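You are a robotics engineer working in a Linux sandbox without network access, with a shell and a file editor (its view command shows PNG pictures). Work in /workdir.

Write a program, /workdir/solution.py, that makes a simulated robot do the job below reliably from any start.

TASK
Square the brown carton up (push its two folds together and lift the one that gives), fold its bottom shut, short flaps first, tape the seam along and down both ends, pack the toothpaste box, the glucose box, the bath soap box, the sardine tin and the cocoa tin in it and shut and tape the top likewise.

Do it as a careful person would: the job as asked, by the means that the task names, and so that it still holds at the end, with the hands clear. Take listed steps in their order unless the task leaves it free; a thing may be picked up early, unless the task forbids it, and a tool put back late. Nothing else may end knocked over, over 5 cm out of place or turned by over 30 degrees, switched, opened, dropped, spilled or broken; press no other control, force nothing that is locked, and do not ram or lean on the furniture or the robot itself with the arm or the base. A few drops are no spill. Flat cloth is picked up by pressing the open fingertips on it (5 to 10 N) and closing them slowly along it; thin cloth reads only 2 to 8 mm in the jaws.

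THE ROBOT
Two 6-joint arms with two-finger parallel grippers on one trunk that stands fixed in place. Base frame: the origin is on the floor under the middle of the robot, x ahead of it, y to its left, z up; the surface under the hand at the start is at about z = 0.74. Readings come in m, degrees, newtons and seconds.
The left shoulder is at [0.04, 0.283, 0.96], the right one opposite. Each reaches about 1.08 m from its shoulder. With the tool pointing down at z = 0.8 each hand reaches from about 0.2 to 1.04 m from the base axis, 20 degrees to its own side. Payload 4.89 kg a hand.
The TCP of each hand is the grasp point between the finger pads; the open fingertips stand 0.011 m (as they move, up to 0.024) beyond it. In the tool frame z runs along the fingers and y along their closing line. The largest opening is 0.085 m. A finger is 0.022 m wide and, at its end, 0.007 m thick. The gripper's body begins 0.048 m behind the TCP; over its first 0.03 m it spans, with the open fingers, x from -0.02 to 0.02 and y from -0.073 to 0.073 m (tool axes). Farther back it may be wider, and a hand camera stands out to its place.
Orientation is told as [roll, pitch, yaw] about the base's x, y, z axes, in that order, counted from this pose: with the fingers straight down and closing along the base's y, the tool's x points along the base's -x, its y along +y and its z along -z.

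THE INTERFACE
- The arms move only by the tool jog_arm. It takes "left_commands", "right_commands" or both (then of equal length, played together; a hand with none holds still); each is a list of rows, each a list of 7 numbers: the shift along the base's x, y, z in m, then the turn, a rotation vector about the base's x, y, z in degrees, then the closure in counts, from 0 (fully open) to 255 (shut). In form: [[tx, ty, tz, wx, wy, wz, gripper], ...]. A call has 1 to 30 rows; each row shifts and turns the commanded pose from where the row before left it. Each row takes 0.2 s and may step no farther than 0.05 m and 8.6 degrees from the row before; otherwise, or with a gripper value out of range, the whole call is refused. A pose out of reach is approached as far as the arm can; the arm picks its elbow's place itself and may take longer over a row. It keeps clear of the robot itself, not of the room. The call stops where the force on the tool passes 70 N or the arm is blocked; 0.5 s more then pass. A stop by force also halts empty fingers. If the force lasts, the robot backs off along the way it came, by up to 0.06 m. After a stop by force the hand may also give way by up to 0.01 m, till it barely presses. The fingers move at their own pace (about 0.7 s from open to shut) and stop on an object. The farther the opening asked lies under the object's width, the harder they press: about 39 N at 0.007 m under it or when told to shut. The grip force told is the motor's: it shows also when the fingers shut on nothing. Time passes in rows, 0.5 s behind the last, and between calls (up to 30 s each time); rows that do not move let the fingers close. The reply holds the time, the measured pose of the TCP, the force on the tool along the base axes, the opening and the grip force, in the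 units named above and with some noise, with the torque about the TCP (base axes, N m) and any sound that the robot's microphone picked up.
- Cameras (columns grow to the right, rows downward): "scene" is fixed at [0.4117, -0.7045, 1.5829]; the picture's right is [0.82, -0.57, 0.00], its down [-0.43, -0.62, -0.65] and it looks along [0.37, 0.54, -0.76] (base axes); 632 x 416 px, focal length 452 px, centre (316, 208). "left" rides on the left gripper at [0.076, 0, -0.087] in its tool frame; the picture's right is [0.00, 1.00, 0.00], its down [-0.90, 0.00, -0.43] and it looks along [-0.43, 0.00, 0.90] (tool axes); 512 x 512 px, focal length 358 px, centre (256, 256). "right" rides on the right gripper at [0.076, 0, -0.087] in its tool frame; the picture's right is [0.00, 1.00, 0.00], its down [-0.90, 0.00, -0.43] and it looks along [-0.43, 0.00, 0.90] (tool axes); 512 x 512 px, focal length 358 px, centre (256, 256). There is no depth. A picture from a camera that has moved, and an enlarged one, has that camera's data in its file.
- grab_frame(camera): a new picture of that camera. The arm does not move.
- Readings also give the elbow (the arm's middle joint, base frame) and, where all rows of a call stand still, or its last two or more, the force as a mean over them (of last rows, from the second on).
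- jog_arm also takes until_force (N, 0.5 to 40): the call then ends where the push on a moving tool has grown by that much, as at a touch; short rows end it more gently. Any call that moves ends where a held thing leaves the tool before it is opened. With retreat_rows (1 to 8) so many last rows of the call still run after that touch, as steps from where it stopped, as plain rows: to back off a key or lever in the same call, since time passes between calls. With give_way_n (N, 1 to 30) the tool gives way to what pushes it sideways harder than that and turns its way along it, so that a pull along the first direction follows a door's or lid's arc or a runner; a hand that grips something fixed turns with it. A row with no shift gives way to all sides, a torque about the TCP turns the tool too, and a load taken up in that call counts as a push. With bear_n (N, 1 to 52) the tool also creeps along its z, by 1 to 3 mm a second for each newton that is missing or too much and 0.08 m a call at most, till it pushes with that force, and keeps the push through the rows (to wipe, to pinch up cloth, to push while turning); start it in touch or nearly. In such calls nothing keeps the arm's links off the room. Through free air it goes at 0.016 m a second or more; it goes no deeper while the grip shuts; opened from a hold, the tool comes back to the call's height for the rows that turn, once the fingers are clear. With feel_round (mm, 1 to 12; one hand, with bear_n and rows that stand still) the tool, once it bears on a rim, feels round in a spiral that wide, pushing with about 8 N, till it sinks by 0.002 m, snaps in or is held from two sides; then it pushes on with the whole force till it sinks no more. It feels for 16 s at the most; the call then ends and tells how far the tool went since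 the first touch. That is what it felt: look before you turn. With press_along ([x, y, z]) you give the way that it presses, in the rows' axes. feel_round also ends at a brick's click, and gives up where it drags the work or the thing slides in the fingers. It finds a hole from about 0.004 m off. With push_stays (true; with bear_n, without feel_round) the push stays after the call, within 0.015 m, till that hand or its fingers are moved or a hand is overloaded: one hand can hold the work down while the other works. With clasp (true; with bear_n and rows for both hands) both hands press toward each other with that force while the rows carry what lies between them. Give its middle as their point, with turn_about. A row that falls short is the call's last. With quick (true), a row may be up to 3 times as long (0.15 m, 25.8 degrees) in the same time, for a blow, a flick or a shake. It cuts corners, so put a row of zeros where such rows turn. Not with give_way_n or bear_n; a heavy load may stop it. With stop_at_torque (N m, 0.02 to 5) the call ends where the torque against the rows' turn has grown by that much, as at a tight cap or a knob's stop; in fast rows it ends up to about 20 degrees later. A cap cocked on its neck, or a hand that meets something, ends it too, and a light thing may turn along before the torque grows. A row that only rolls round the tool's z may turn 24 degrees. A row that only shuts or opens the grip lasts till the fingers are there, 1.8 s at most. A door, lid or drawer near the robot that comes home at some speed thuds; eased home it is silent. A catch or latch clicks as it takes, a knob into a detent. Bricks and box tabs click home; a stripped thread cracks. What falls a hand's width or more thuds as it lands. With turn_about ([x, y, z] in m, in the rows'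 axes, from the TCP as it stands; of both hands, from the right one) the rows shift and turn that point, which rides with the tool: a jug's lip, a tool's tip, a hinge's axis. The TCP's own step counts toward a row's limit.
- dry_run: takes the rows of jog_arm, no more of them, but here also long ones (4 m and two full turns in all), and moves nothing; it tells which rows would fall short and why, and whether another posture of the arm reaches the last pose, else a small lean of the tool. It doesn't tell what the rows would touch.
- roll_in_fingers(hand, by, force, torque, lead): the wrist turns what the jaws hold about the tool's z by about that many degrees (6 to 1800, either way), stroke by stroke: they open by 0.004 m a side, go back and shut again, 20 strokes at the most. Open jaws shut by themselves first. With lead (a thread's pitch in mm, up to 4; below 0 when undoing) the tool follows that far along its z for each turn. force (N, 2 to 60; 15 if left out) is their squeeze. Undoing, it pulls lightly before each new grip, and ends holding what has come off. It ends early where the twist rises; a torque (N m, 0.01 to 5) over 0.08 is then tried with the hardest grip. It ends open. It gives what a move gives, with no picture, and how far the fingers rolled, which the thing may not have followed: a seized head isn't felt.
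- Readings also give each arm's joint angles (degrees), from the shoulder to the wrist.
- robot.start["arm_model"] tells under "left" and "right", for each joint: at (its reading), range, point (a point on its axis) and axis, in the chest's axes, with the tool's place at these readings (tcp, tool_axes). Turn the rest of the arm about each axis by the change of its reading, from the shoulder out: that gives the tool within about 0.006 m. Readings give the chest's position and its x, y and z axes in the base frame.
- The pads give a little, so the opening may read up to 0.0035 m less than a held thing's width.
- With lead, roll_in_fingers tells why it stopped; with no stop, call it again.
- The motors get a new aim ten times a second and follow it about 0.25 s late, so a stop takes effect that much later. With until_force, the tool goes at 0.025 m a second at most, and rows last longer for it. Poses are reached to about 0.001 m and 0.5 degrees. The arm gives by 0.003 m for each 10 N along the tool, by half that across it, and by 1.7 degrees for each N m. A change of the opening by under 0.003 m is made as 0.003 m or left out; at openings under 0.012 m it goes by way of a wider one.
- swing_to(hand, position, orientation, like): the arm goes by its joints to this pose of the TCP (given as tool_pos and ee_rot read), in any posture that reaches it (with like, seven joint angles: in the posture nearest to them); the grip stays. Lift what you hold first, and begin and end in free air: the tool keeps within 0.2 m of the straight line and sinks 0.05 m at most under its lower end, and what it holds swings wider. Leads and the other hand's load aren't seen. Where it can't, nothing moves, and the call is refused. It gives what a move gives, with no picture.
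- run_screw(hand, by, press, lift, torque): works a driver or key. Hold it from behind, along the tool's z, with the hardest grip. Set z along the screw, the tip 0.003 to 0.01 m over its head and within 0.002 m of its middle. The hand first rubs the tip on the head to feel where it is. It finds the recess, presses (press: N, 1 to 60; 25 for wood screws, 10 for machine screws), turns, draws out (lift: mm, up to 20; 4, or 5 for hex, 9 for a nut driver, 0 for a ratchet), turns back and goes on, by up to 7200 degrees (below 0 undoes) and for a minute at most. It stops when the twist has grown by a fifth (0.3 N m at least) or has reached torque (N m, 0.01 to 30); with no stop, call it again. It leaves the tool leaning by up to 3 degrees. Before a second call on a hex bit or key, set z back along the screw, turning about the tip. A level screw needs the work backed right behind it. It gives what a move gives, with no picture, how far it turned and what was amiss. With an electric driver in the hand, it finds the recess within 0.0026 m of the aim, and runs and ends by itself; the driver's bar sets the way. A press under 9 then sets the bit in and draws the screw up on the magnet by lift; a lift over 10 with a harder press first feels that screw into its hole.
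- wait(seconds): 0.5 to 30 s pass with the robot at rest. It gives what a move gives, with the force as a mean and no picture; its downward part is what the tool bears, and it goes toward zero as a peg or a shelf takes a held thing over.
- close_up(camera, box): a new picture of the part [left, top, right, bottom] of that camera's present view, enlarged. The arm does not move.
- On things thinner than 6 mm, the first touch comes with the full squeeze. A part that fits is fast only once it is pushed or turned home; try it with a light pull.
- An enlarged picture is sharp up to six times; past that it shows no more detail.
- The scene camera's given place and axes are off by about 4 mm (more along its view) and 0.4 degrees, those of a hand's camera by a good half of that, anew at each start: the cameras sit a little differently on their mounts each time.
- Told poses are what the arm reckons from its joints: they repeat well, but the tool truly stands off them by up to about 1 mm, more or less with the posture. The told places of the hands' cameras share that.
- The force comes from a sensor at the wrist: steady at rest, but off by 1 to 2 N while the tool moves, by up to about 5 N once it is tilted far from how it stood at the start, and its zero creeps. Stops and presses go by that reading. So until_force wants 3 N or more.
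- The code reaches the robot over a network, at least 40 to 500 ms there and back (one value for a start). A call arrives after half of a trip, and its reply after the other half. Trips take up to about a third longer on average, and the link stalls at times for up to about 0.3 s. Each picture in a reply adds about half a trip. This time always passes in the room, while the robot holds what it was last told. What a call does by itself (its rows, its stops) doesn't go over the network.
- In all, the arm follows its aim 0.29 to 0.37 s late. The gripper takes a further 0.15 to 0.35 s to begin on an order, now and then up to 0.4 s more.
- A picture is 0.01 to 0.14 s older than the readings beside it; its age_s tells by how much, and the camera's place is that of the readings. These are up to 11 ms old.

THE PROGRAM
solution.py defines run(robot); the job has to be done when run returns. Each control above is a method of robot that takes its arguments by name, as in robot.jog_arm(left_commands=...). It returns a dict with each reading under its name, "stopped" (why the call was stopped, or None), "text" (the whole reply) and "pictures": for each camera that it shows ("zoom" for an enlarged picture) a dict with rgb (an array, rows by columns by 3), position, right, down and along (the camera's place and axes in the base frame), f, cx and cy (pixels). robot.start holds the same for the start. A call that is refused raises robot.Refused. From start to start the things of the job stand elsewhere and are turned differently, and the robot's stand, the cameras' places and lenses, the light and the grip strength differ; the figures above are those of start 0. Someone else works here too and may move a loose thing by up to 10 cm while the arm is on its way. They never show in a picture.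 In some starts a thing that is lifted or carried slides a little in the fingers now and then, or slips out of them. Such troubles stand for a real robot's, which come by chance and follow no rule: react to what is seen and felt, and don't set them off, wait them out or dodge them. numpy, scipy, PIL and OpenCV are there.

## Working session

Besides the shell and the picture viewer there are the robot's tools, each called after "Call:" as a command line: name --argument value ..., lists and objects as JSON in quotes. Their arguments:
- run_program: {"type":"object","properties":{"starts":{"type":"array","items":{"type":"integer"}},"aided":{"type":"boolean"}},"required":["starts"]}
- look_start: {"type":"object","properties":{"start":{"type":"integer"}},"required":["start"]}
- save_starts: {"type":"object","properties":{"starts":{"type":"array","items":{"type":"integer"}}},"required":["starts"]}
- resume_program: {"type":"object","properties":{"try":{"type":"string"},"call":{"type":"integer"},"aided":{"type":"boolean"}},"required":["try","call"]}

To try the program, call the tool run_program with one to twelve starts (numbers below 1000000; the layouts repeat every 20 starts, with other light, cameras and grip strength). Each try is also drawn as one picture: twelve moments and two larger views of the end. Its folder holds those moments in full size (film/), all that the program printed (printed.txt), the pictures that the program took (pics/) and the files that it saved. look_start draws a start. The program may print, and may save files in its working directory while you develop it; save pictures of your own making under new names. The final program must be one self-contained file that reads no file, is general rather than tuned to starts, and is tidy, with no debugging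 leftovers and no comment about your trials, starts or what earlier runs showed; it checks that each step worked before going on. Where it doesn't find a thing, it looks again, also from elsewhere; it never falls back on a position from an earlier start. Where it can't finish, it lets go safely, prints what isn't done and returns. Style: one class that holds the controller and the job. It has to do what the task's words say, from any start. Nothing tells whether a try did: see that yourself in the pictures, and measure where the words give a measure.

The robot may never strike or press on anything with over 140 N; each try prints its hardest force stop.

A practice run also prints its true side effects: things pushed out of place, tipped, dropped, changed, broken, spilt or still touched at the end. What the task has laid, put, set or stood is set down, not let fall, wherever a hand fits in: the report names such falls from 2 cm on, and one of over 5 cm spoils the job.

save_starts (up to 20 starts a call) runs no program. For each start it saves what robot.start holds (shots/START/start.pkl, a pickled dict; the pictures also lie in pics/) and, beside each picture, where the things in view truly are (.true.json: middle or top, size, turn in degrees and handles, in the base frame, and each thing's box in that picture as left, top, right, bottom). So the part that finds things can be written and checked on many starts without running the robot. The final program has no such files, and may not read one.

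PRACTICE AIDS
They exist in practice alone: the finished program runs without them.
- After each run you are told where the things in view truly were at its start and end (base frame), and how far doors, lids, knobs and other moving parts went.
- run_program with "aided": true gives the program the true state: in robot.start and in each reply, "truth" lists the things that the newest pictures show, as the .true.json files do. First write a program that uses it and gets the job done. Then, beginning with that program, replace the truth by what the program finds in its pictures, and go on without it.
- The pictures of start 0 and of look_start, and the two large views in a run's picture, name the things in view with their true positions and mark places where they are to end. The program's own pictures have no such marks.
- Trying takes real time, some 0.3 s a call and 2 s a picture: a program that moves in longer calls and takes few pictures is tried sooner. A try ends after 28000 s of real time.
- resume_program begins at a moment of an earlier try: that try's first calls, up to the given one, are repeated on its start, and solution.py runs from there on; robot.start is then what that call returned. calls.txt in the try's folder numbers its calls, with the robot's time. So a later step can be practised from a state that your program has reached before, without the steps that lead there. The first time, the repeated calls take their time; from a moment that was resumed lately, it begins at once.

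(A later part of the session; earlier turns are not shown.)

Call:
run_program --starts '[100,101,102,103,104,105,106,107,108,109,110,111]' --aided true

```text
start 100: the program ran to its end; ended at 372 s after 188 calls; force stops 0; side effects: school gun on the floor; picture: runs/045_start100/film.png
truly, at the start (base frame, m): toothpaste box middle [0.631, 0.265, 0.757], turned -163.0 degrees; brown carton inside top [0.751, -0.195, 0.828], turned -94.0 degrees; glucose box middle [0.604, 0.146, 0.76], turned 138.0 degrees; bath soap box middle [0.756, 0.022, 0.756], turned 104.0 degrees; sardine tin middle [0.952, 0.068, 0.753], turned 103.0 degrees; cocoa tin middle [0.582, -0.067, 0.762], turned -87.0 degrees; brown carton back bottom flap middle [0.69, -0.361, 0.752], turned to 0.0 degrees (shut 90.0, open 0.0); brown carton right bottom flap middle [0.691, -0.396, 0.745], turned to -0.0 degrees (shut 90.0, open 0.0); brown carton back wall middle [0.784, -0.368, 0.752], turned to 178.0 degrees (shut 90.0, open 0.0); brown carton front bottom flap middle [0.702, -0.192, 0.742], turned to 0.0 degrees (shut 90.0, open 0.0); brown carton left bottom flap middle [0.708, -0.157, 0.749], turned to 0.0 degrees (shut 90.0, open 0.0); brown carton left wall middle [0.798, -0.163, 0.749], turned to 2.0 degrees (shut 90.0, open 0.0); brown carton back top flap middle [0.877, -0.374, 0.752], turned to 0.0 degrees (shut 90.0, open 0.0)
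truly, at the end (base frame, m): brown carton middle [0.572, -0.196, 0.876], turned -68.0 degrees; brown carton inside top [0.652, -0.164, 0.921], turned -68.0 degrees; glucose box middle [0.604, 0.146, 0.76], turned 138.0 degrees; bath soap box middle [0.791, 0.061, 0.756], turned 104.0 degrees; sardine tin middle [0.952, 0.068, 0.753], turned 103.0 degrees; cocoa tin middle [0.726, 0.158, 0.762], turned -85.0 degrees
truly, parts that move: brown carton back bottom flap turns from 90 (shut) to 0 (open) degrees: 0 at the start, -0.2 to 90.3 on the way, 90.2 at the end; brown carton right bottom flap turns from 90 (shut) to 0 (open) degrees: -0 at the start, -0 to 93.2 on the way, 89.9 at the end; brown carton back wall turns from 90 (shut) to 0 (open) degrees: 178 at the start, 45 to 178 on the way, 90.2 at the end; brown carton front bottom flap turns from 90 (shut) to 0 (open) degrees: 0 at the start, -0.2 to 90.3 on the way, 90.2 at the end; brown carton left bottom flap turns from 90 (shut) to 0 (open) degrees: 0 at the start, 0 to 93.3 on the way, 89.9 at the end; brown carton left wall turns from 90 (shut) to 0 (open) degrees: 2 at the start, 2 to 135 on the way, 89.8 at the end; brown carton back top flap turns from 90 (shut) to 0 (open) degrees: 0 at the start, 0 to 1.5 on the way, 1.1 at the end; brown carton left top flap turns from 90 (shut) to 0 (open) degrees: 0 at the start, -0.1 to 0 on the way, -0.1 at the end
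Mishap: stopped in row 4 (left hand): the held thing left the tool; the commanded pose is now the measured one
Mishap: right hand out of reach, approached as far as the arm can: row 6 (row 6: the arm would meet the other arm; short by 0.004 m and 1.0 degrees)
Mishap: the tape gun is not seen
Giving up: the tape gun is lost. Not done: shut and tape the bottom, stand it upright, pack the goods, shut and tape the top, put the tape gun back.

start 101: the program ran to its end; ended at 684 s after 377 calls; force stops 0; side effects: none; picture: runs/045_start101/film.png
truly, at the start (base frame, m): brown carton middle [0.716, -0.148, 0.742], turned -114.0 degrees; toothpaste box middle [0.752, 0.077, 0.757], turned 65.0 degrees; brown carton inside top [0.675, -0.13, 0.828], turned -114.0 degrees; glucose box middle [0.894, 0.135, 0.76], turned 95.0 degrees; bath soap box middle [0.552, 0.206, 0.756], turned -96.0 degrees; sardine tin middle [0.725, 0.209, 0.753], turned -8.0 degrees; cocoa tin middle [0.592, 0.072, 0.762], turned -26.0 degrees; brown carton back wall middle [0.648, -0.303, 0.752], turned to 178.0 degrees (shut 90.0, open 0.0); brown carton back bottom flap middle [0.562, -0.265, 0.752], turned to 0.0 degrees (shut 90.0, open 0.0); brown carton right wall middle [0.634, -0.335, 0.745], turned to 2.0 degrees (shut 90.0, open 0.0); brown carton right bottom flap middle [0.551, -0.299, 0.745], turned to -0.0 degrees (shut 90.0, open 0.0); brown carton back top flap middle [0.734, -0.341, 0.752], turned to 0.0 degrees (shut 90.0, open 0.0); brown carton front bottom flap middle [0.63, -0.11, 0.742], turned to 0.0 degrees (shut 90.0, open 0.0); brown carton left wall middle [0.73, -0.115, 0.749], turned to 2.0 degrees (shut 90.0, open 0.0); brown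 carton right top flap middle [0.716, -0.371, 0.745], turned to -0.0 degrees (shut 90.0, open 0.0); brown carton left bottom flap middle [0.648, -0.079, 0.749], turned to 0.0 degrees (shut 90.0, open 0.0)
truly, at the end (base frame, m): brown carton middle [0.674, -0.17, 0.792], turned -69.0 degrees
truly, parts that move: brown carton back wall turns from 90 (shut) to 0 (open) degrees: 178 at the start, 45 to 178 on the way, 90 at the end; brown carton back bottom flap turns from 90 (shut) to 0 (open) degrees: 0 at the start, 0 to 90.3 on the way, 90 at the end; brown carton right wall turns from 90 (shut) to 0 (open) degrees: 2 at the start, 2 to 135 on the way, 90 at the end; brown carton right bottom flap turns from 90 (shut) to 0 (open) degrees: -0 at the start, -0 to 93.1 on the way, 89.7 at the end; brown carton back top flap turns from 90 (shut) to 0 (open) degrees: 0 at the start, 0 to 90.3 on the way, 90.1 at the end; brown carton front bottom flap turns from 90 (shut) to 0 (open) degrees: 0 at the start, 0 to 90.3 on the way, 90 at the end; brown carton left wall turns from 90 (shut) to 0 (open) degrees: 2 at the start, 2 to 135 on the way, 90 at the end; brown carton right top flap turns from 90 (shut) to 0 (open) degrees: -0 at the start, -0 to 92.1 on the way, 89.9 at the end
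Mishap: the glucose box is not seen
The carton is packed and taped.

start 102: the program ran to its end; ended at 792 s after 401 calls; force stops 0; side effects: none; picture: runs/045_start102/film.png
truly, at the start (base frame, m): brown carton middle [0.532, -0.26, 0.742], turned -97.0 degrees; toothpaste box middle [0.693, 0.116, 0.757], turned -11.0 degrees; brown carton inside top [0.488, -0.255, 0.828], turned -97.0 degrees; glucose box middle [0.687, -0.085, 0.76], turned -41.0 degrees; bath soap box middle [0.502, -0.07, 0.756], turned -82.0 degrees; sardine tin middle [0.466, 0.06, 0.753], turned -57.0 degrees; cocoa tin middle [0.585, -0.065, 0.762], turned -73.0 degrees; carton leaflet middle [0.855, -0.398, 0.873], turned -89.0 degrees; brown carton back top flap middle [0.605, -0.44, 0.752], turned to 0.0 degrees (shut 90.0, open 0.0); brown carton right top flap middle [0.597, -0.475, 0.745], turned to -0.0 degrees (shut 90.0, open 0.0); brown carton back wall middle [0.512, -0.429, 0.752], turned to 178.0 degrees (shut 90.0, open 0.0); brown carton right wall middle [0.508, -0.464, 0.745], turned to 2.0 degrees (shut 90.0, open 0.0); brown carton front top flap middle [0.626, -0.272, 0.742], turned to 0.0 degrees (shut 90.0, open 0.0); brown carton left top flap middle [0.626, -0.236, 0.749], turned to 0.0 degrees (shut 90.0, open 0.0); brown carton left wall middle [0.537, -0.226, 0.749], turned to 2.0 degrees (shut 90.0, open 0.0); brown carton back bottom flap middle [0.419, -0.418, 0.752], turned to 0.0 degrees (shut 90.0, open 0.0)
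truly, at the end (base frame, m): brown carton middle [0.642, -0.202, 0.792], turned -70.0 degrees; red tape gun middle [0.611, -0.726, 0.769], turned 13.0 degrees; brown carton right top flap middle [0.588, -0.306, 0.839], turned to 89.9 degrees (shut 90.0, open 0.0); brown carton right wall middle [0.602, -0.346, 0.792], turned to 89.8 degrees (shut 90.0, open 0.0); brown carton back top flap middle [0.52, -0.247, 0.843], turned to 90.1 degrees (shut 90.0, open 0.0)
truly, parts that move: brown carton back top flap turns from 90 (shut) to 0 (open) degrees: 0 at the start, -0.5 to 90.3 on the way, 90.1 at the end; brown carton right top flap turns from 90 (shut) to 0 (open) degrees: -0 at the start, -0 to 91.7 on the way, 89.9 at the end; brown carton back wall turns from 90 (shut) to 0 (open) degrees: 178 at the start, 45 to 178 on the way, 90.2 at the end; brown carton right wall turns from 90 (shut) to 0 (open) degrees: 2 at the start, 2 to 135 on the way, 89.8 at the end; brown carton front top flap turns from 90 (shut) to 0 (open) degrees: 0 at the start, -0.5 to 90.3 on the way, 90.2 at the end; brown carton left top flap turns from 90 (shut) to 0 (open) degrees: 0 at the start, 0 to 92.9 on the way, 89.9 at the end; brown carton left wall turns from 90 (shut) to 0 (open) degrees: 2 at the start, 2 to 135 on the way, 89.8 at the end; brown carton back bottom flap turns from 90 (shut) to 0 (open) degrees: 0 at the start, -0.3 to 90.3 on the way, 90 at the end
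Mishap: the hand met something at the bath soap box
Mishap: stopped in row 26 (right hand): the held thing left the tool; the commanded pose is now the measured one
The carton is packed and taped.

start 103: the program ran to its end; ended at 768 s after 357 calls; force stops 0; side effects: none; picture: runs/045_start103/film.png
truly, at the start (base frame, m): brown carton middle [0.642, -0.214, 0.742], turned -86.0 degrees; toothpaste box middle [0.7, 0.159, 0.757], turned -20.0 degrees; brown carton inside top [0.598, -0.217, 0.828], turned -86.0 degrees; glucose box middle [0.635, -0.016, 0.76], turned -37.0 degrees; bath soap box middle [0.513, -0.025, 0.756], turned 120.0 degrees; sardine tin middle [0.525, 0.12, 0.753], turned -135.0 degrees; cocoa tin middle [0.769, -0.033, 0.762], turned 43.0 degrees; brown carton back bottom flap middle [0.561, -0.39, 0.752], turned to 0.0 degrees (shut 90.0, open 0.0); brown carton back wall middle [0.655, -0.383, 0.752], turned to 178.0 degrees (shut 90.0, open 0.0); brown carton right bottom flap middle [0.567, -0.425, 0.745], turned to -0.0 degrees (shut 90.0, open 0.0); brown carton front bottom flap middle [0.549, -0.221, 0.742], turned to 0.0 degrees (shut 90.0, open 0.0); brown carton left bottom flap middle [0.55, -0.186, 0.749], turned to 0.0 degrees (shut 90.0, open 0.0); brown carton left wall middle [0.64, -0.179, 0.749], turned to 2.0 degrees (shut 90.0, open 0.0); brown carton back top flap middle [0.748, -0.377, 0.752], turned to 0.0 degrees (shut 90.0, open 0.0); brown carton front top flap middle [0.736, -0.207, 0.742], turned to 0.0 degrees (shut 90.0, open 0.0); brown carton left top flap middle [0.729, -0.172, 0.749], turned to 0.0 degrees (shut 90.0, open 0.0)
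truly, at the end (base frame, m): brown carton middle [0.655, -0.183, 0.792], turned -71.0 degrees; red tape gun middle [0.631, -0.583, 0.769], turned 24.0 degrees; brown carton right top flap middle [0.599, -0.286, 0.839], turned to 89.9 degrees (shut 90.0, open 0.0); brown carton right wall middle [0.614, -0.327, 0.792], turned to 89.6 degrees (shut 90.0, open 0.0)
truly, parts that move: brown carton back bottom flap turns from 90 (shut) to 0 (open) degrees: 0 at the start, 0 to 90.3 on the way, 90 at the end; brown carton back wall turns from 90 (shut) to 0 (open) degrees: 178 at the start, 45 to 178 on the way, 90.4 at the end; brown carton right bottom flap turns from 90 (shut) to 0 (open) degrees: -0 at the start, -0 to 93.8 on the way, 89.7 at the end; brown carton front bottom flap turns from 90 (shut) to 0 (open) degrees: 0 at the start, -0.2 to 90.3 on the way, 90 at the end; brown carton left bottom flap turns from 90 (shut) to 0 (open) degrees: 0 at the start, 0 to 94.1 on the way, 89.7 at the end; brown carton left wall turns from 90 (shut) to 0 (open) degrees: 2 at the start, 2 to 135 on the way, 89.6 at the end; brown carton back top flap turns from 90 (shut) to 0 (open) degrees: 0 at the start, -0.4 to 90.3 on the way, 90.1 at the end; brown carton front top flap turns from 90 (shut) to 0 (open) degrees: 0 at the start, 0 to 90.3 on the way, 90.2 at the end
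The carton is packed and taped.

start 104: the program ran to its end; ended at 677 s after 356 calls; force stops 0; side effects: none; picture: runs/045_start104/film.png
truly, at the start (base frame, m): brown carton middle [0.591, -0.105, 0.742], turned -84.0 degrees; toothpaste box middle [0.76, 0.178, 0.757], turned 24.0 degrees; brown carton inside top [0.547, -0.11, 0.828], turned -84.0 degrees; glucose box middle [0.616, 0.089, 0.76], turned -85.0 degrees; bath soap box middle [0.471, 0.086, 0.756], turned -91.0 degrees; sardine tin middle [0.598, 0.212, 0.753], turned 177.0 degrees; cocoa tin middle [0.474, 0.183, 0.762], turned 74.0 degrees; brown carton left bottom flap middle [0.498, -0.08, 0.749], turned to 0.0 degrees (shut 90.0, open 0.0); brown carton front bottom flap middle [0.498, -0.115, 0.742], turned to 0.0 degrees (shut 90.0, open 0.0); brown carton left wall middle [0.588, -0.07, 0.749], turned to 2.0 degrees (shut 90.0, open 0.0); brown carton back bottom flap middle [0.516, -0.284, 0.752], turned to 0.0 degrees (shut 90.0, open 0.0); brown carton back wall middle [0.609, -0.274, 0.752], turned to 178.0 degrees (shut 90.0, open 0.0); brown carton left top flap middle [0.677, -0.061, 0.749], turned to 0.0 degrees (shut 90.0, open 0.0); brown carton front top flap middle [0.685, -0.096, 0.742], turned to 0.0 degrees (shut 90.0, open 0.0); brown carton back top flap middle [0.702, -0.265, 0.752], turned to 0.0 degrees (shut 90.0, open 0.0); carton leaflet middle [0.871, -0.188, 0.873], turned -87.0 degrees
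truly, at the end (base frame, m): brown carton middle [0.663, -0.179, 0.792], turned -69.0 degrees; red tape gun middle [0.602, -0.55, 0.769], turned 32.0 degrees; brown carton right top flap middle [0.611, -0.284, 0.839], turned to 89.9 degrees (shut 90.0, open 0.0); brown carton right wall middle [0.627, -0.325, 0.792], turned to 89.7 degrees (shut 90.0, open 0.0)
truly, parts that move: brown carton left bottom flap turns from 90 (shut) to 0 (open) degrees: 0 at the start, 0 to 95.1 on the way, 89.7 at the end; brown carton front bottom flap turns from 90 (shut) to 0 (open) degrees: 0 at the start, -0.5 to 90.3 on the way, 90 at the end; brown carton left wall turns from 90 (shut) to 0 (open) degrees: 2 at the start, 2 to 135 on the way, 89.7 at the end; brown carton back bottom flap turns from 90 (shut) to 0 (open) degrees: 0 at the start, -0.3 to 90.3 on the way, 90 at the end; brown carton back wall turns from 90 (shut) to 0 (open) degrees: 178 at the start, 45 to 178 on the way, 90.3 at the end; brown carton left top flap turns from 90 (shut) to 0 (open) degrees: 0 at the start, 0 to 94.7 on the way, 89.9 at the end; brown carton front top flap turns from 90 (shut) to 0 (open) degrees: 0 at the start, -0.7 to 90.3 on the way, 90.2 at the end; brown carton back top flap turns from 90 (shut) to 0 (open) degrees: 0 at the start, -0.6 to 90.3 on the way, 90.1 at the end
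Mishap: stopped in row 6 (left hand): the held thing left the tool; the commanded pose is now the measured one
The carton is packed and taped.

start 105: the program ran to its end; ended at 635 s after 329 calls; force stops 0; side effects: none; picture: runs/045_start105/film.png
truly, at the start (base frame, m): brown carton middle [0.605, -0.084, 0.742], turned -96.0 degrees; toothpaste box middle [0.817, 0.091, 0.757], turned -117.0 degrees; brown carton inside top [0.56, -0.079, 0.828], turned -96.0 degrees; glucose box middle [0.559, 0.183, 0.76], turned 179.0 degrees; bath soap box middle [0.685, 0.106, 0.756], turned 135.0 degrees; sardine tin middle [0.643, 0.306, 0.753], turned 87.0 degrees; cocoa tin middle [0.87, 0.222, 0.762], turned -102.0 degrees; brown carton back bottom flap middle [0.495, -0.243, 0.752], turned to 0.0 degrees (shut 90.0, open 0.0); brown carton front bottom flap middle [0.511, -0.074, 0.742], turned to 0.0 degrees (shut 90.0, open 0.0); brown carton back wall middle [0.588, -0.253, 0.752], turned to 178.0 degrees (shut 90.0, open 0.0); brown carton left bottom flap middle [0.519, -0.04, 0.749], turned to 0.0 degrees (shut 90.0, open 0.0); brown carton left wall middle [0.608, -0.049, 0.749], turned to 2.0 degrees (shut 90.0, open 0.0); brown carton back top flap middle [0.681, -0.262, 0.752], turned to 0.0 degrees (shut 90.0, open 0.0); brown carton front top flap middle [0.698, -0.093, 0.742], turned to 0.0 degrees (shut 90.0, open 0.0); brown carton left top flap middle [0.698, -0.058, 0.749], turned to 0.0 degrees (shut 90.0, open 0.0)
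truly, at the end (base frame, m): brown carton middle [0.68, -0.171, 0.792], turned -70.0 degrees; red tape gun middle [0.734, -0.545, 0.769], turned 9.0 degrees
truly, parts that move: brown carton back bottom flap turns from 90 (shut) to 0 (open) degrees: 0 at the start, -0.4 to 90.3 on the way, 90 at the end; brown carton front bottom flap turns from 90 (shut) to 0 (open) degrees: 0 at the start, 0 to 90.3 on the way, 90 at the end; brown carton back wall turns from 90 (shut) to 0 (open) degrees: 178 at the start, 45 to 178 on the way, 90.1 at the end; brown carton left bottom flap turns from 90 (shut) to 0 (open) degrees: 0 at the start, 0 to 94 on the way, 89.7 at the end; brown carton left wall turns from 90 (shut) to 0 (open) degrees: 2 at the start, 2 to 135 on the way, 89.9 at the end; brown carton back top flap turns from 90 (shut) to 0 (open) degrees: 0 at the start, 0 to 90.3 on the way, 90.1 at the end; brown carton front top flap turns from 90 (shut) to 0 (open) degrees: 0 at the start, -0.7 to 90.3 on the way, 90.2 at the end; brown carton left top flap turns from 90 (shut) to 0 (open) degrees: 0 at the start, 0 to 93.9 on the way, 89.9 at the end
The carton is packed and taped.

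start 106: the program ran to its end; ended at 696 s after 361 calls; force stops 0; side effects: none; picture: runs/045_start106/film.png
truly, at the start (base frame, m): brown carton middle [0.696, -0.03, 0.742], turned -118.0 degrees; toothpaste box middle [0.917, 0.096, 0.757], turned 170.0 degrees; brown carton inside top [0.657, -0.009, 0.828], turned -118.0 degrees; glucose box middle [0.819, 0.224, 0.76], turned -19.0 degrees; bath soap box middle [0.637, 0.195, 0.756], turned -3.0 degrees; sardine tin middle [0.687, 0.303, 0.753], turned -66.0 degrees; cocoa tin middle [0.52, 0.155, 0.762], turned -112.0 degrees; brown carton back bottom flap middle [0.534, -0.136, 0.752], turned to 0.0 degrees (shut 90.0, open 0.0); brown carton right bottom flap middle [0.521, -0.169, 0.745], turned to -0.0 degrees (shut 90.0, open 0.0); brown carton back wall middle [0.617, -0.18, 0.752], turned to 178.0 degrees (shut 90.0, open 0.0); brown carton right wall middle [0.6, -0.212, 0.745], turned to 2.0 degrees (shut 90.0, open 0.0); brown carton back top flap middle [0.7, -0.224, 0.752], turned to 0.0 degrees (shut 90.0, open 0.0); brown carton front bottom flap middle [0.613, 0.014, 0.742], turned to 0.0 degrees (shut 90.0, open 0.0); brown carton right top flap middle [0.68, -0.253, 0.745], turned to -0.0 degrees (shut 90.0, open 0.0); brown carton left bottom flap middle [0.633, 0.043, 0.749], turned to 0.0 degrees (shut 90.0, open 0.0); brown carton left wall middle [0.713, 0.001, 0.749], turned to 2.0 degrees (shut 90.0, open 0.0)
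truly, at the end (base frame, m): brown carton middle [0.673, -0.171, 0.792], turned -70.0 degrees; red tape gun middle [0.73, -0.524, 0.769], turned -1.0 degrees
truly, parts that move: brown carton back bottom flap turns from 90 (shut) to 0 (open) degrees: 0 at the start, 0 to 90.3 on the way, 90 at the end; brown carton right bottom flap turns from 90 (shut) to 0 (open) degrees: -0 at the start, -0 to 93.1 on the way, 89.7 at the end; brown carton back wall turns from 90 (shut) to 0 (open) degrees: 178 at the start, 45 to 178 on the way, 90.2 at the end; brown carton right wall turns from 90 (shut) to 0 (open) degrees: 2 at the start, 2 to 135 on the way, 89.8 at the end; brown carton back top flap turns from 90 (shut) to 0 (open) degrees: 0 at the start, -0.1 to 90.3 on the way, 90.1 at the end; brown carton front bottom flap turns from 90 (shut) to 0 (open) degrees: 0 at the start, 0 to 90.3 on the way, 90 at the end; brown carton right top flap turns from 90 (shut) to 0 (open) degrees: -0 at the start, -0 to 91.1 on the way, 89.9 at the end; brown carton left bottom flap turns from 90 (shut) to 0 (open) degrees: 0 at the start, 0 to 93.9 on the way, 89.7 at the end
Mishap: stopped in row 6 (left hand): the held thing left the tool; the commanded pose is now the measured one
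The carton is packed and taped.

start 107: the program ran to its end; ended at 815 s after 390 calls; force stops 0; side effects: none; picture: runs/045_start107/film.png
truly, at the start (base frame, m): brown carton middle [0.61, -0.265, 0.742], turned -90.0 degrees; toothpaste box middle [0.79, 0.049, 0.757], turned -100.0 degrees; brown carton inside top [0.565, -0.265, 0.828], turned -90.0 degrees; glucose box middle [0.561, -0.033, 0.76], turned 63.0 degrees; bath soap box middle [0.789, -0.092, 0.756], turned -105.0 degrees; sardine tin middle [0.673, 0.141, 0.753], turned 118.0 degrees; cocoa tin middle [0.467, 0.069, 0.762], turned 11.0 degrees; brown carton back bottom flap middle [0.516, -0.435, 0.752], turned to 0.0 degrees (shut 90.0, open 0.0); brown carton front bottom flap middle [0.516, -0.265, 0.742], turned to 0.0 degrees (shut 90.0, open 0.0); brown carton left bottom flap middle [0.52, -0.23, 0.749], turned to 0.0 degrees (shut 90.0, open 0.0); brown carton back wall middle [0.61, -0.435, 0.752], turned to 178.0 degrees (shut 90.0, open 0.0); brown carton right bottom flap middle [0.52, -0.47, 0.745], turned to -0.0 degrees (shut 90.0, open 0.0); brown carton left wall middle [0.61, -0.23, 0.749], turned to 2.0 degrees (shut 90.0, open 0.0); brown carton right wall middle [0.61, -0.47, 0.745], turned to 2.0 degrees (shut 90.0, open 0.0); brown carton back top flap middle [0.704, -0.435, 0.752], turned to 0.0 degrees (shut 90.0, open 0.0); brown carton front top flap middle [0.704, -0.265, 0.742], turned to 0.0 degrees (shut 90.0, open 0.0)
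truly, at the end (base frame, m): brown carton middle [0.659, -0.183, 0.792], turned -70.0 degrees; red tape gun middle [0.634, -0.702, 0.769], turned 10.0 degrees; brown carton right top flap middle [0.604, -0.286, 0.839], turned to 89.9 degrees (shut 90.0, open 0.0); brown carton right wall middle [0.618, -0.327, 0.792], turned to 89.6 degrees (shut 90.0, open 0.0)
truly, parts that move: brown carton back bottom flap turns from 90 (shut) to 0 (open) degrees: 0 at the start, 0 to 90.3 on the way, 90 at the end; brown carton front bottom flap turns from 90 (shut) to 0 (open) degrees: 0 at the start, 0 to 90.3 on the way, 90 at the end; brown carton left bottom flap turns from 90 (shut) to 0 (open) degrees: 0 at the start, 0 to 95.3 on the way, 89.7 at the end; brown carton back wall turns from 90 (shut) to 0 (open) degrees: 178 at the start, 45 to 178 on the way, 90.4 at the end; brown carton right bottom flap turns from 90 (shut) to 0 (open) degrees: -0 at the start, -0 to 95 on the way, 89.7 at the end; brown carton left wall turns from 90 (shut) to 0 (open) degrees: 2 at the start, 2 to 135 on the way, 89.6 at the end; brown carton right wall turns from 90 (shut) to 0 (open) degrees: 2 at the start, 2 to 135 on the way, 89.6 at the end; brown carton back top flap turns from 90 (shut) to 0 (open) degrees: 0 at the start, -0.6 to 90.3 on the way, 90 at the end
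Mishap: stopped in row 4 (left hand): the held thing left the tool; the commanded pose is now the measured one
Mishap: stopped in row 4 (left hand): the held thing left the tool; the commanded pose is now the measured one
The carton is packed and taped.

start 108: the program ran to its end; ended at 696 s after 380 calls; force stops 0; side effects: none; picture: runs/045_start108/film.png
truly, at the start (base frame, m): brown carton middle [0.779, -0.161, 0.742], turned -77.0 degrees; toothpaste box middle [0.887, 0.098, 0.757], turned 68.0 degrees; brown carton inside top [0.735, -0.171, 0.828], turned -77.0 degrees; glucose box middle [0.657, 0.17, 0.76], turned -101.0 degrees; bath soap box middle [0.677, 0.035, 0.756], turned 152.0 degrees; sardine tin middle [0.781, 0.222, 0.753], turned 75.0 degrees; cocoa tin middle [0.792, 0.116, 0.762], turned -1.0 degrees; brown carton back bottom flap middle [0.725, -0.348, 0.752], turned to 0.0 degrees (shut 90.0, open 0.0); red tape gun middle [0.729, -0.546, 0.769], turned 26.0 degrees; brown carton back wall middle [0.817, -0.327, 0.752], turned to 178.0 degrees (shut 90.0, open 0.0); brown carton front bottom flap middle [0.687, -0.182, 0.742], turned to 0.0 degrees (shut 90.0, open 0.0); brown carton left bottom flap middle [0.683, -0.147, 0.749], turned to 0.0 degrees (shut 90.0, open 0.0); brown carton back top flap middle [0.908, -0.306, 0.752], turned to 0.0 degrees (shut 90.0, open 0.0); brown carton left wall middle [0.771, -0.127, 0.749], turned to 2.0 degrees (shut 90.0, open 0.0); brown carton front top flap middle [0.87, -0.14, 0.742], turned to 0.0 degrees (shut 90.0, open 0.0); brown carton left top flap middle [0.858, -0.107, 0.749], turned to 0.0 degrees (shut 90.0, open 0.0)
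truly, at the end (base frame, m): brown carton middle [0.72, -0.124, 0.792], turned -71.0 degrees; red tape gun middle [0.739, -0.545, 0.769], turned 27.0 degrees
truly, parts that move: brown carton back bottom flap turns from 90 (shut) to 0 (open) degrees: 0 at the start, 0 to 90.3 on the way, 90 at the end; brown carton back wall turns from 90 (shut) to 0 (open) degrees: 178 at the start, 45 to 178 on the way, 90.4 at the end; brown carton front bottom flap turns from 90 (shut) to 0 (open) degrees: 0 at the start, -0.3 to 90.3 on the way, 90 at the end; brown carton left bottom flap turns from 90 (shut) to 0 (open) degrees: 0 at the start, 0 to 93.7 on the way, 89.7 at the end; brown carton back top flap turns from 90 (shut) to 0 (open) degrees: 0 at the start, -0.6 to 90.3 on the way, 90.1 at the end; brown carton left wall turns from 90 (shut) to 0 (open) degrees: 2 at the start, 2 to 135 on the way, 89.6 at the end; brown carton front top flap turns from 90 (shut) to 0 (open) degrees: 0 at the start, 0 to 90.3 on the way, 90.2 at the end; brown carton left top flap turns from 90 (shut) to 0 (open) degrees: 0 at the start, 0 to 90.9 on the way, 89.9 at the end
The carton is packed and taped.

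start 109: the program ran to its end; ended at 691 s after 338 calls; force stops 0; side effects: none; picture: runs/045_start109/film.png
truly, at the start (base frame, m): brown carton middle [0.566, -0.118, 0.742], turned -81.0 degrees; toothpaste box middle [0.529, 0.235, 0.757], turned -52.0 degrees; brown carton inside top [0.522, -0.126, 0.828], turned -81.0 degrees; glucose box middle [0.731, 0.033, 0.76], turned 16.0 degrees; bath soap box middle [0.596, 0.069, 0.756], turned -11.0 degrees; sardine tin middle [0.865, 0.173, 0.753], turned -117.0 degrees; cocoa tin middle [0.727, 0.286, 0.762], turned -174.0 degrees; brown carton back wall middle [0.593, -0.286, 0.752], turned to 178.0 degrees (shut 90.0, open 0.0); brown carton back top flap middle [0.686, -0.271, 0.752], turned to 0.0 degrees (shut 90.0, open 0.0); brown carton right wall middle [0.599, -0.321, 0.745], turned to 2.0 degrees (shut 90.0, open 0.0); brown carton back bottom flap middle [0.501, -0.301, 0.752], turned to 0.0 degrees (shut 90.0, open 0.0); brown carton right bottom flap middle [0.51, -0.335, 0.745], turned to -0.0 degrees (shut 90.0, open 0.0); brown carton front top flap middle [0.659, -0.103, 0.742], turned to 0.0 degrees (shut 90.0, open 0.0); brown carton left wall middle [0.56, -0.084, 0.749], turned to 2.0 degrees (shut 90.0, open 0.0); brown carton left top flap middle [0.649, -0.069, 0.749], turned to 0.0 degrees (shut 90.0, open 0.0); brown carton front bottom flap middle [0.473, -0.134, 0.742], turned to 0.0 degrees (shut 90.0, open 0.0)
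truly, at the end (base frame, m): brown carton middle [0.678, -0.181, 0.792], turned -70.0 degrees; red tape gun middle [0.691, -0.529, 0.769], turned 24.0 degrees; brown carton right top flap middle [0.624, -0.285, 0.839], turned to 89.9 degrees (shut 90.0, open 0.0)
truly, parts that move: brown carton back wall turns from 90 (shut) to 0 (open) degrees: 178 at the start, 45 to 178 on the way, 90.3 at the end; brown carton back top flap turns from 90 (shut) to 0 (open) degrees: 0 at the start, -0.1 to 90.3 on the way, 90.1 at the end; brown carton right wall turns from 90 (shut) to 0 (open) degrees: 2 at the start, 2 to 135 on the way, 89.7 at the end; brown carton back bottom flap turns from 90 (shut) to 0 (open) degrees: 0 at the start, 0 to 90.3 on the way, 90 at the end; brown carton right bottom flap turns from 90 (shut) to 0 (open) degrees: -0 at the start, -0 to 92.3 on the way, 89.7 at the end; brown carton front top flap turns from 90 (shut) to 0 (open) degrees: 0 at the start, -1 to 90.3 on the way, 90.2 at the end; brown carton left wall turns from 90 (shut) to 0 (open) degrees: 2 at the start, 2 to 135 on the way, 89.7 at the end; brown carton left top flap turns from 90 (shut) to 0 (open) degrees: 0 at the start, 0 to 94.9 on the way, 89.9 at the end
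The carton is packed and taped.

start 110: the program ran to its end; ended at 815 s after 419 calls; force stops 0; side effects: none; picture: runs/045_start110/film.png
truly, at the start (base frame, m): toothpaste box middle [0.647, 0.103, 0.757], turned -85.0 degrees; brown carton inside top [0.497, -0.157, 0.828], turned -94.0 degrees; glucose box middle [0.499, 0.227, 0.76], turned 82.0 degrees; bath soap box middle [0.505, 0.051, 0.756], turned 88.0 degrees; sardine tin middle [0.74, 0.09, 0.753], turned 102.0 degrees; cocoa tin middle [0.426, 0.048, 0.762], turned -108.0 degrees; brown carton back wall middle [0.531, -0.329, 0.752], turned to 178.0 degrees (shut 90.0, open 0.0); brown carton left wall middle [0.544, -0.124, 0.749], turned to 2.0 degrees (shut 90.0, open 0.0); brown carton back bottom flap middle [0.437, -0.323, 0.752], turned to 0.0 degrees (shut 90.0, open 0.0); brown carton front bottom flap middle [0.448, -0.153, 0.742], turned to 0.0 degrees (shut 90.0, open 0.0); brown carton left bottom flap middle [0.454, -0.119, 0.749], turned to 0.0 degrees (shut 90.0, open 0.0); brown carton right wall middle [0.528, -0.364, 0.745], turned to 2.0 degrees (shut 90.0, open 0.0); brown carton back top flap middle [0.624, -0.335, 0.752], turned to 0.0 degrees (shut 90.0, open 0.0); brown carton front top flap middle [0.635, -0.166, 0.742], turned to 0.0 degrees (shut 90.0, open 0.0); brown carton right bottom flap middle [0.439, -0.358, 0.745], turned to -0.0 degrees (shut 90.0, open 0.0); brown carton left top flap middle [0.634, -0.13, 0.749], turned to 0.0 degrees (shut 90.0, open 0.0)
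truly, at the end (base frame, m): brown carton middle [0.659, -0.179, 0.792], turned -70.0 degrees; red tape gun middle [0.621, -0.582, 0.769], turned 26.0 degrees; brown carton right wall middle [0.62, -0.324, 0.792], turned to 89.7 degrees (shut 90.0, open 0.0)
truly, parts that move: brown carton back wall turns from 90 (shut) to 0 (open) degrees: 178 at the start, 45 to 178 on the way, 90.3 at the end; brown carton left wall turns from 90 (shut) to 0 (open) degrees: 2 at the start, 2 to 135 on the way, 89.7 at the end; brown carton back bottom flap turns from 90 (shut) to 0 (open) degrees: 0 at the start, 0 to 90.3 on the way, 90 at the end; brown carton front bottom flap turns from 90 (shut) to 0 (open) degrees: 0 at the start, -0.5 to 90.3 on the way, 90 at the end; brown carton left bottom flap turns from 90 (shut) to 0 (open) degrees: 0 at the start, 0 to 93.9 on the way, 89.7 at the end; brown carton right wall turns from 90 (shut) to 0 (open) degrees: 2 at the start, 2 to 135 on the way, 89.7 at the end; brown carton back top flap turns from 90 (shut) to 0 (open) degrees: 0 at the start, 0 to 90.3 on the way, 90.1 at the end; brown carton front top flap turns from 90 (shut) to 0 (open) degrees: 0 at the start, -0.6 to 90.3 on the way, 90.2 at the end
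Mishap: stopped in row 9 (right hand): the held thing left the tool; the commanded pose is now the measured one
Mishap: the tape gun has slid in the fingers
Mishap: stopped in row 1 (left hand): the held thing left the tool; the commanded pose is now the measured one
Mishap: stopped in row 11 (right hand): the held thing left the tool; the commanded pose is now the measured one
The carton is packed and taped.

start 111: the program ran to its end; ended at 836 s after 360 calls; force stops 0; side effects: none; picture: runs/045_start111/film.png
truly, at the start (base frame, m): brown carton middle [0.71, -0.165, 0.742], turned -90.0 degrees; toothpaste box middle [0.853, 0.16, 0.757], turned 56.0 degrees; brown carton inside top [0.665, -0.165, 0.828], turned -90.0 degrees; glucose box middle [0.783, 0.013, 0.76], turned 160.0 degrees; bath soap box middle [0.719, 0.203, 0.756], turned 50.0 degrees; sardine tin middle [0.577, 0.168, 0.753], turned -64.0 degrees; cocoa tin middle [0.614, 0.013, 0.762], turned -102.0 degrees; brown carton back bottom flap middle [0.616, -0.335, 0.752], turned to 0.0 degrees (shut 90.0, open 0.0); brown carton right bottom flap middle [0.62, -0.37, 0.745], turned to -0.0 degrees (shut 90.0, open 0.0); brown carton back wall middle [0.71, -0.335, 0.752], turned to 178.0 degrees (shut 90.0, open 0.0); brown carton front bottom flap middle [0.616, -0.165, 0.742], turned to 0.0 degrees (shut 90.0, open 0.0); brown carton left bottom flap middle [0.62, -0.13, 0.749], turned to 0.0 degrees (shut 90.0, open 0.0); brown carton right wall middle [0.71, -0.37, 0.745], turned to 2.0 degrees (shut 90.0, open 0.0); brown carton left wall middle [0.71, -0.13, 0.749], turned to 2.0 degrees (shut 90.0, open 0.0); brown carton back top flap middle [0.804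, -0.335, 0.752], turned to 0.0 degrees (shut 90.0, open 0.0); brown carton right top flap middle [0.8, -0.37, 0.745], turned to -0.0 degrees (shut 90.0, open 0.0)
truly, at the end (base frame, m): brown carton middle [0.727, -0.123, 0.792], turned -70.0 degrees; red tape gun middle [0.727, -0.598, 0.769], turned 11.0 degrees
truly, parts that move: brown carton back bottom flap turns from 90 (shut) to 0 (open) degrees: 0 at the start, 0 to 90.3 on the way, 90 at the end; brown carton right bottom flap turns from 90 (shut) to 0 (open) degrees: -0 at the start, -0 to 94.7 on the way, 89.7 at the end; brown carton back wall turns from 90 (shut) to 0 (open) degrees: 178 at the start, 45 to 178 on the way, 89.8 at the end; brown carton front bottom flap turns from 90 (shut) to 0 (open) degrees: 0 at the start, 0 to 90.3 on the way, 90 at the end; brown carton left bottom flap turns from 90 (shut) to 0 (open) degrees: 0 at the start, 0 to 94.9 on the way, 89.7 at the end; brown carton right wall turns from 90 (shut) to 0 (open) degrees: 2 at the start, 2 to 135 on the way, 90.2 at the end; brown carton left wall turns from 90 (shut) to 0 (open) degrees: 2 at the start, 2 to 135 on the way, 90.2 at the end; brown carton back top flap turns from 90 (shut) to 0 (open) degrees: 0 at the start, -0.4 to 90.3 on the way, 90.1 at the end
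Mishap: the hand met something at the glucose box
The carton is packed and taped.
```

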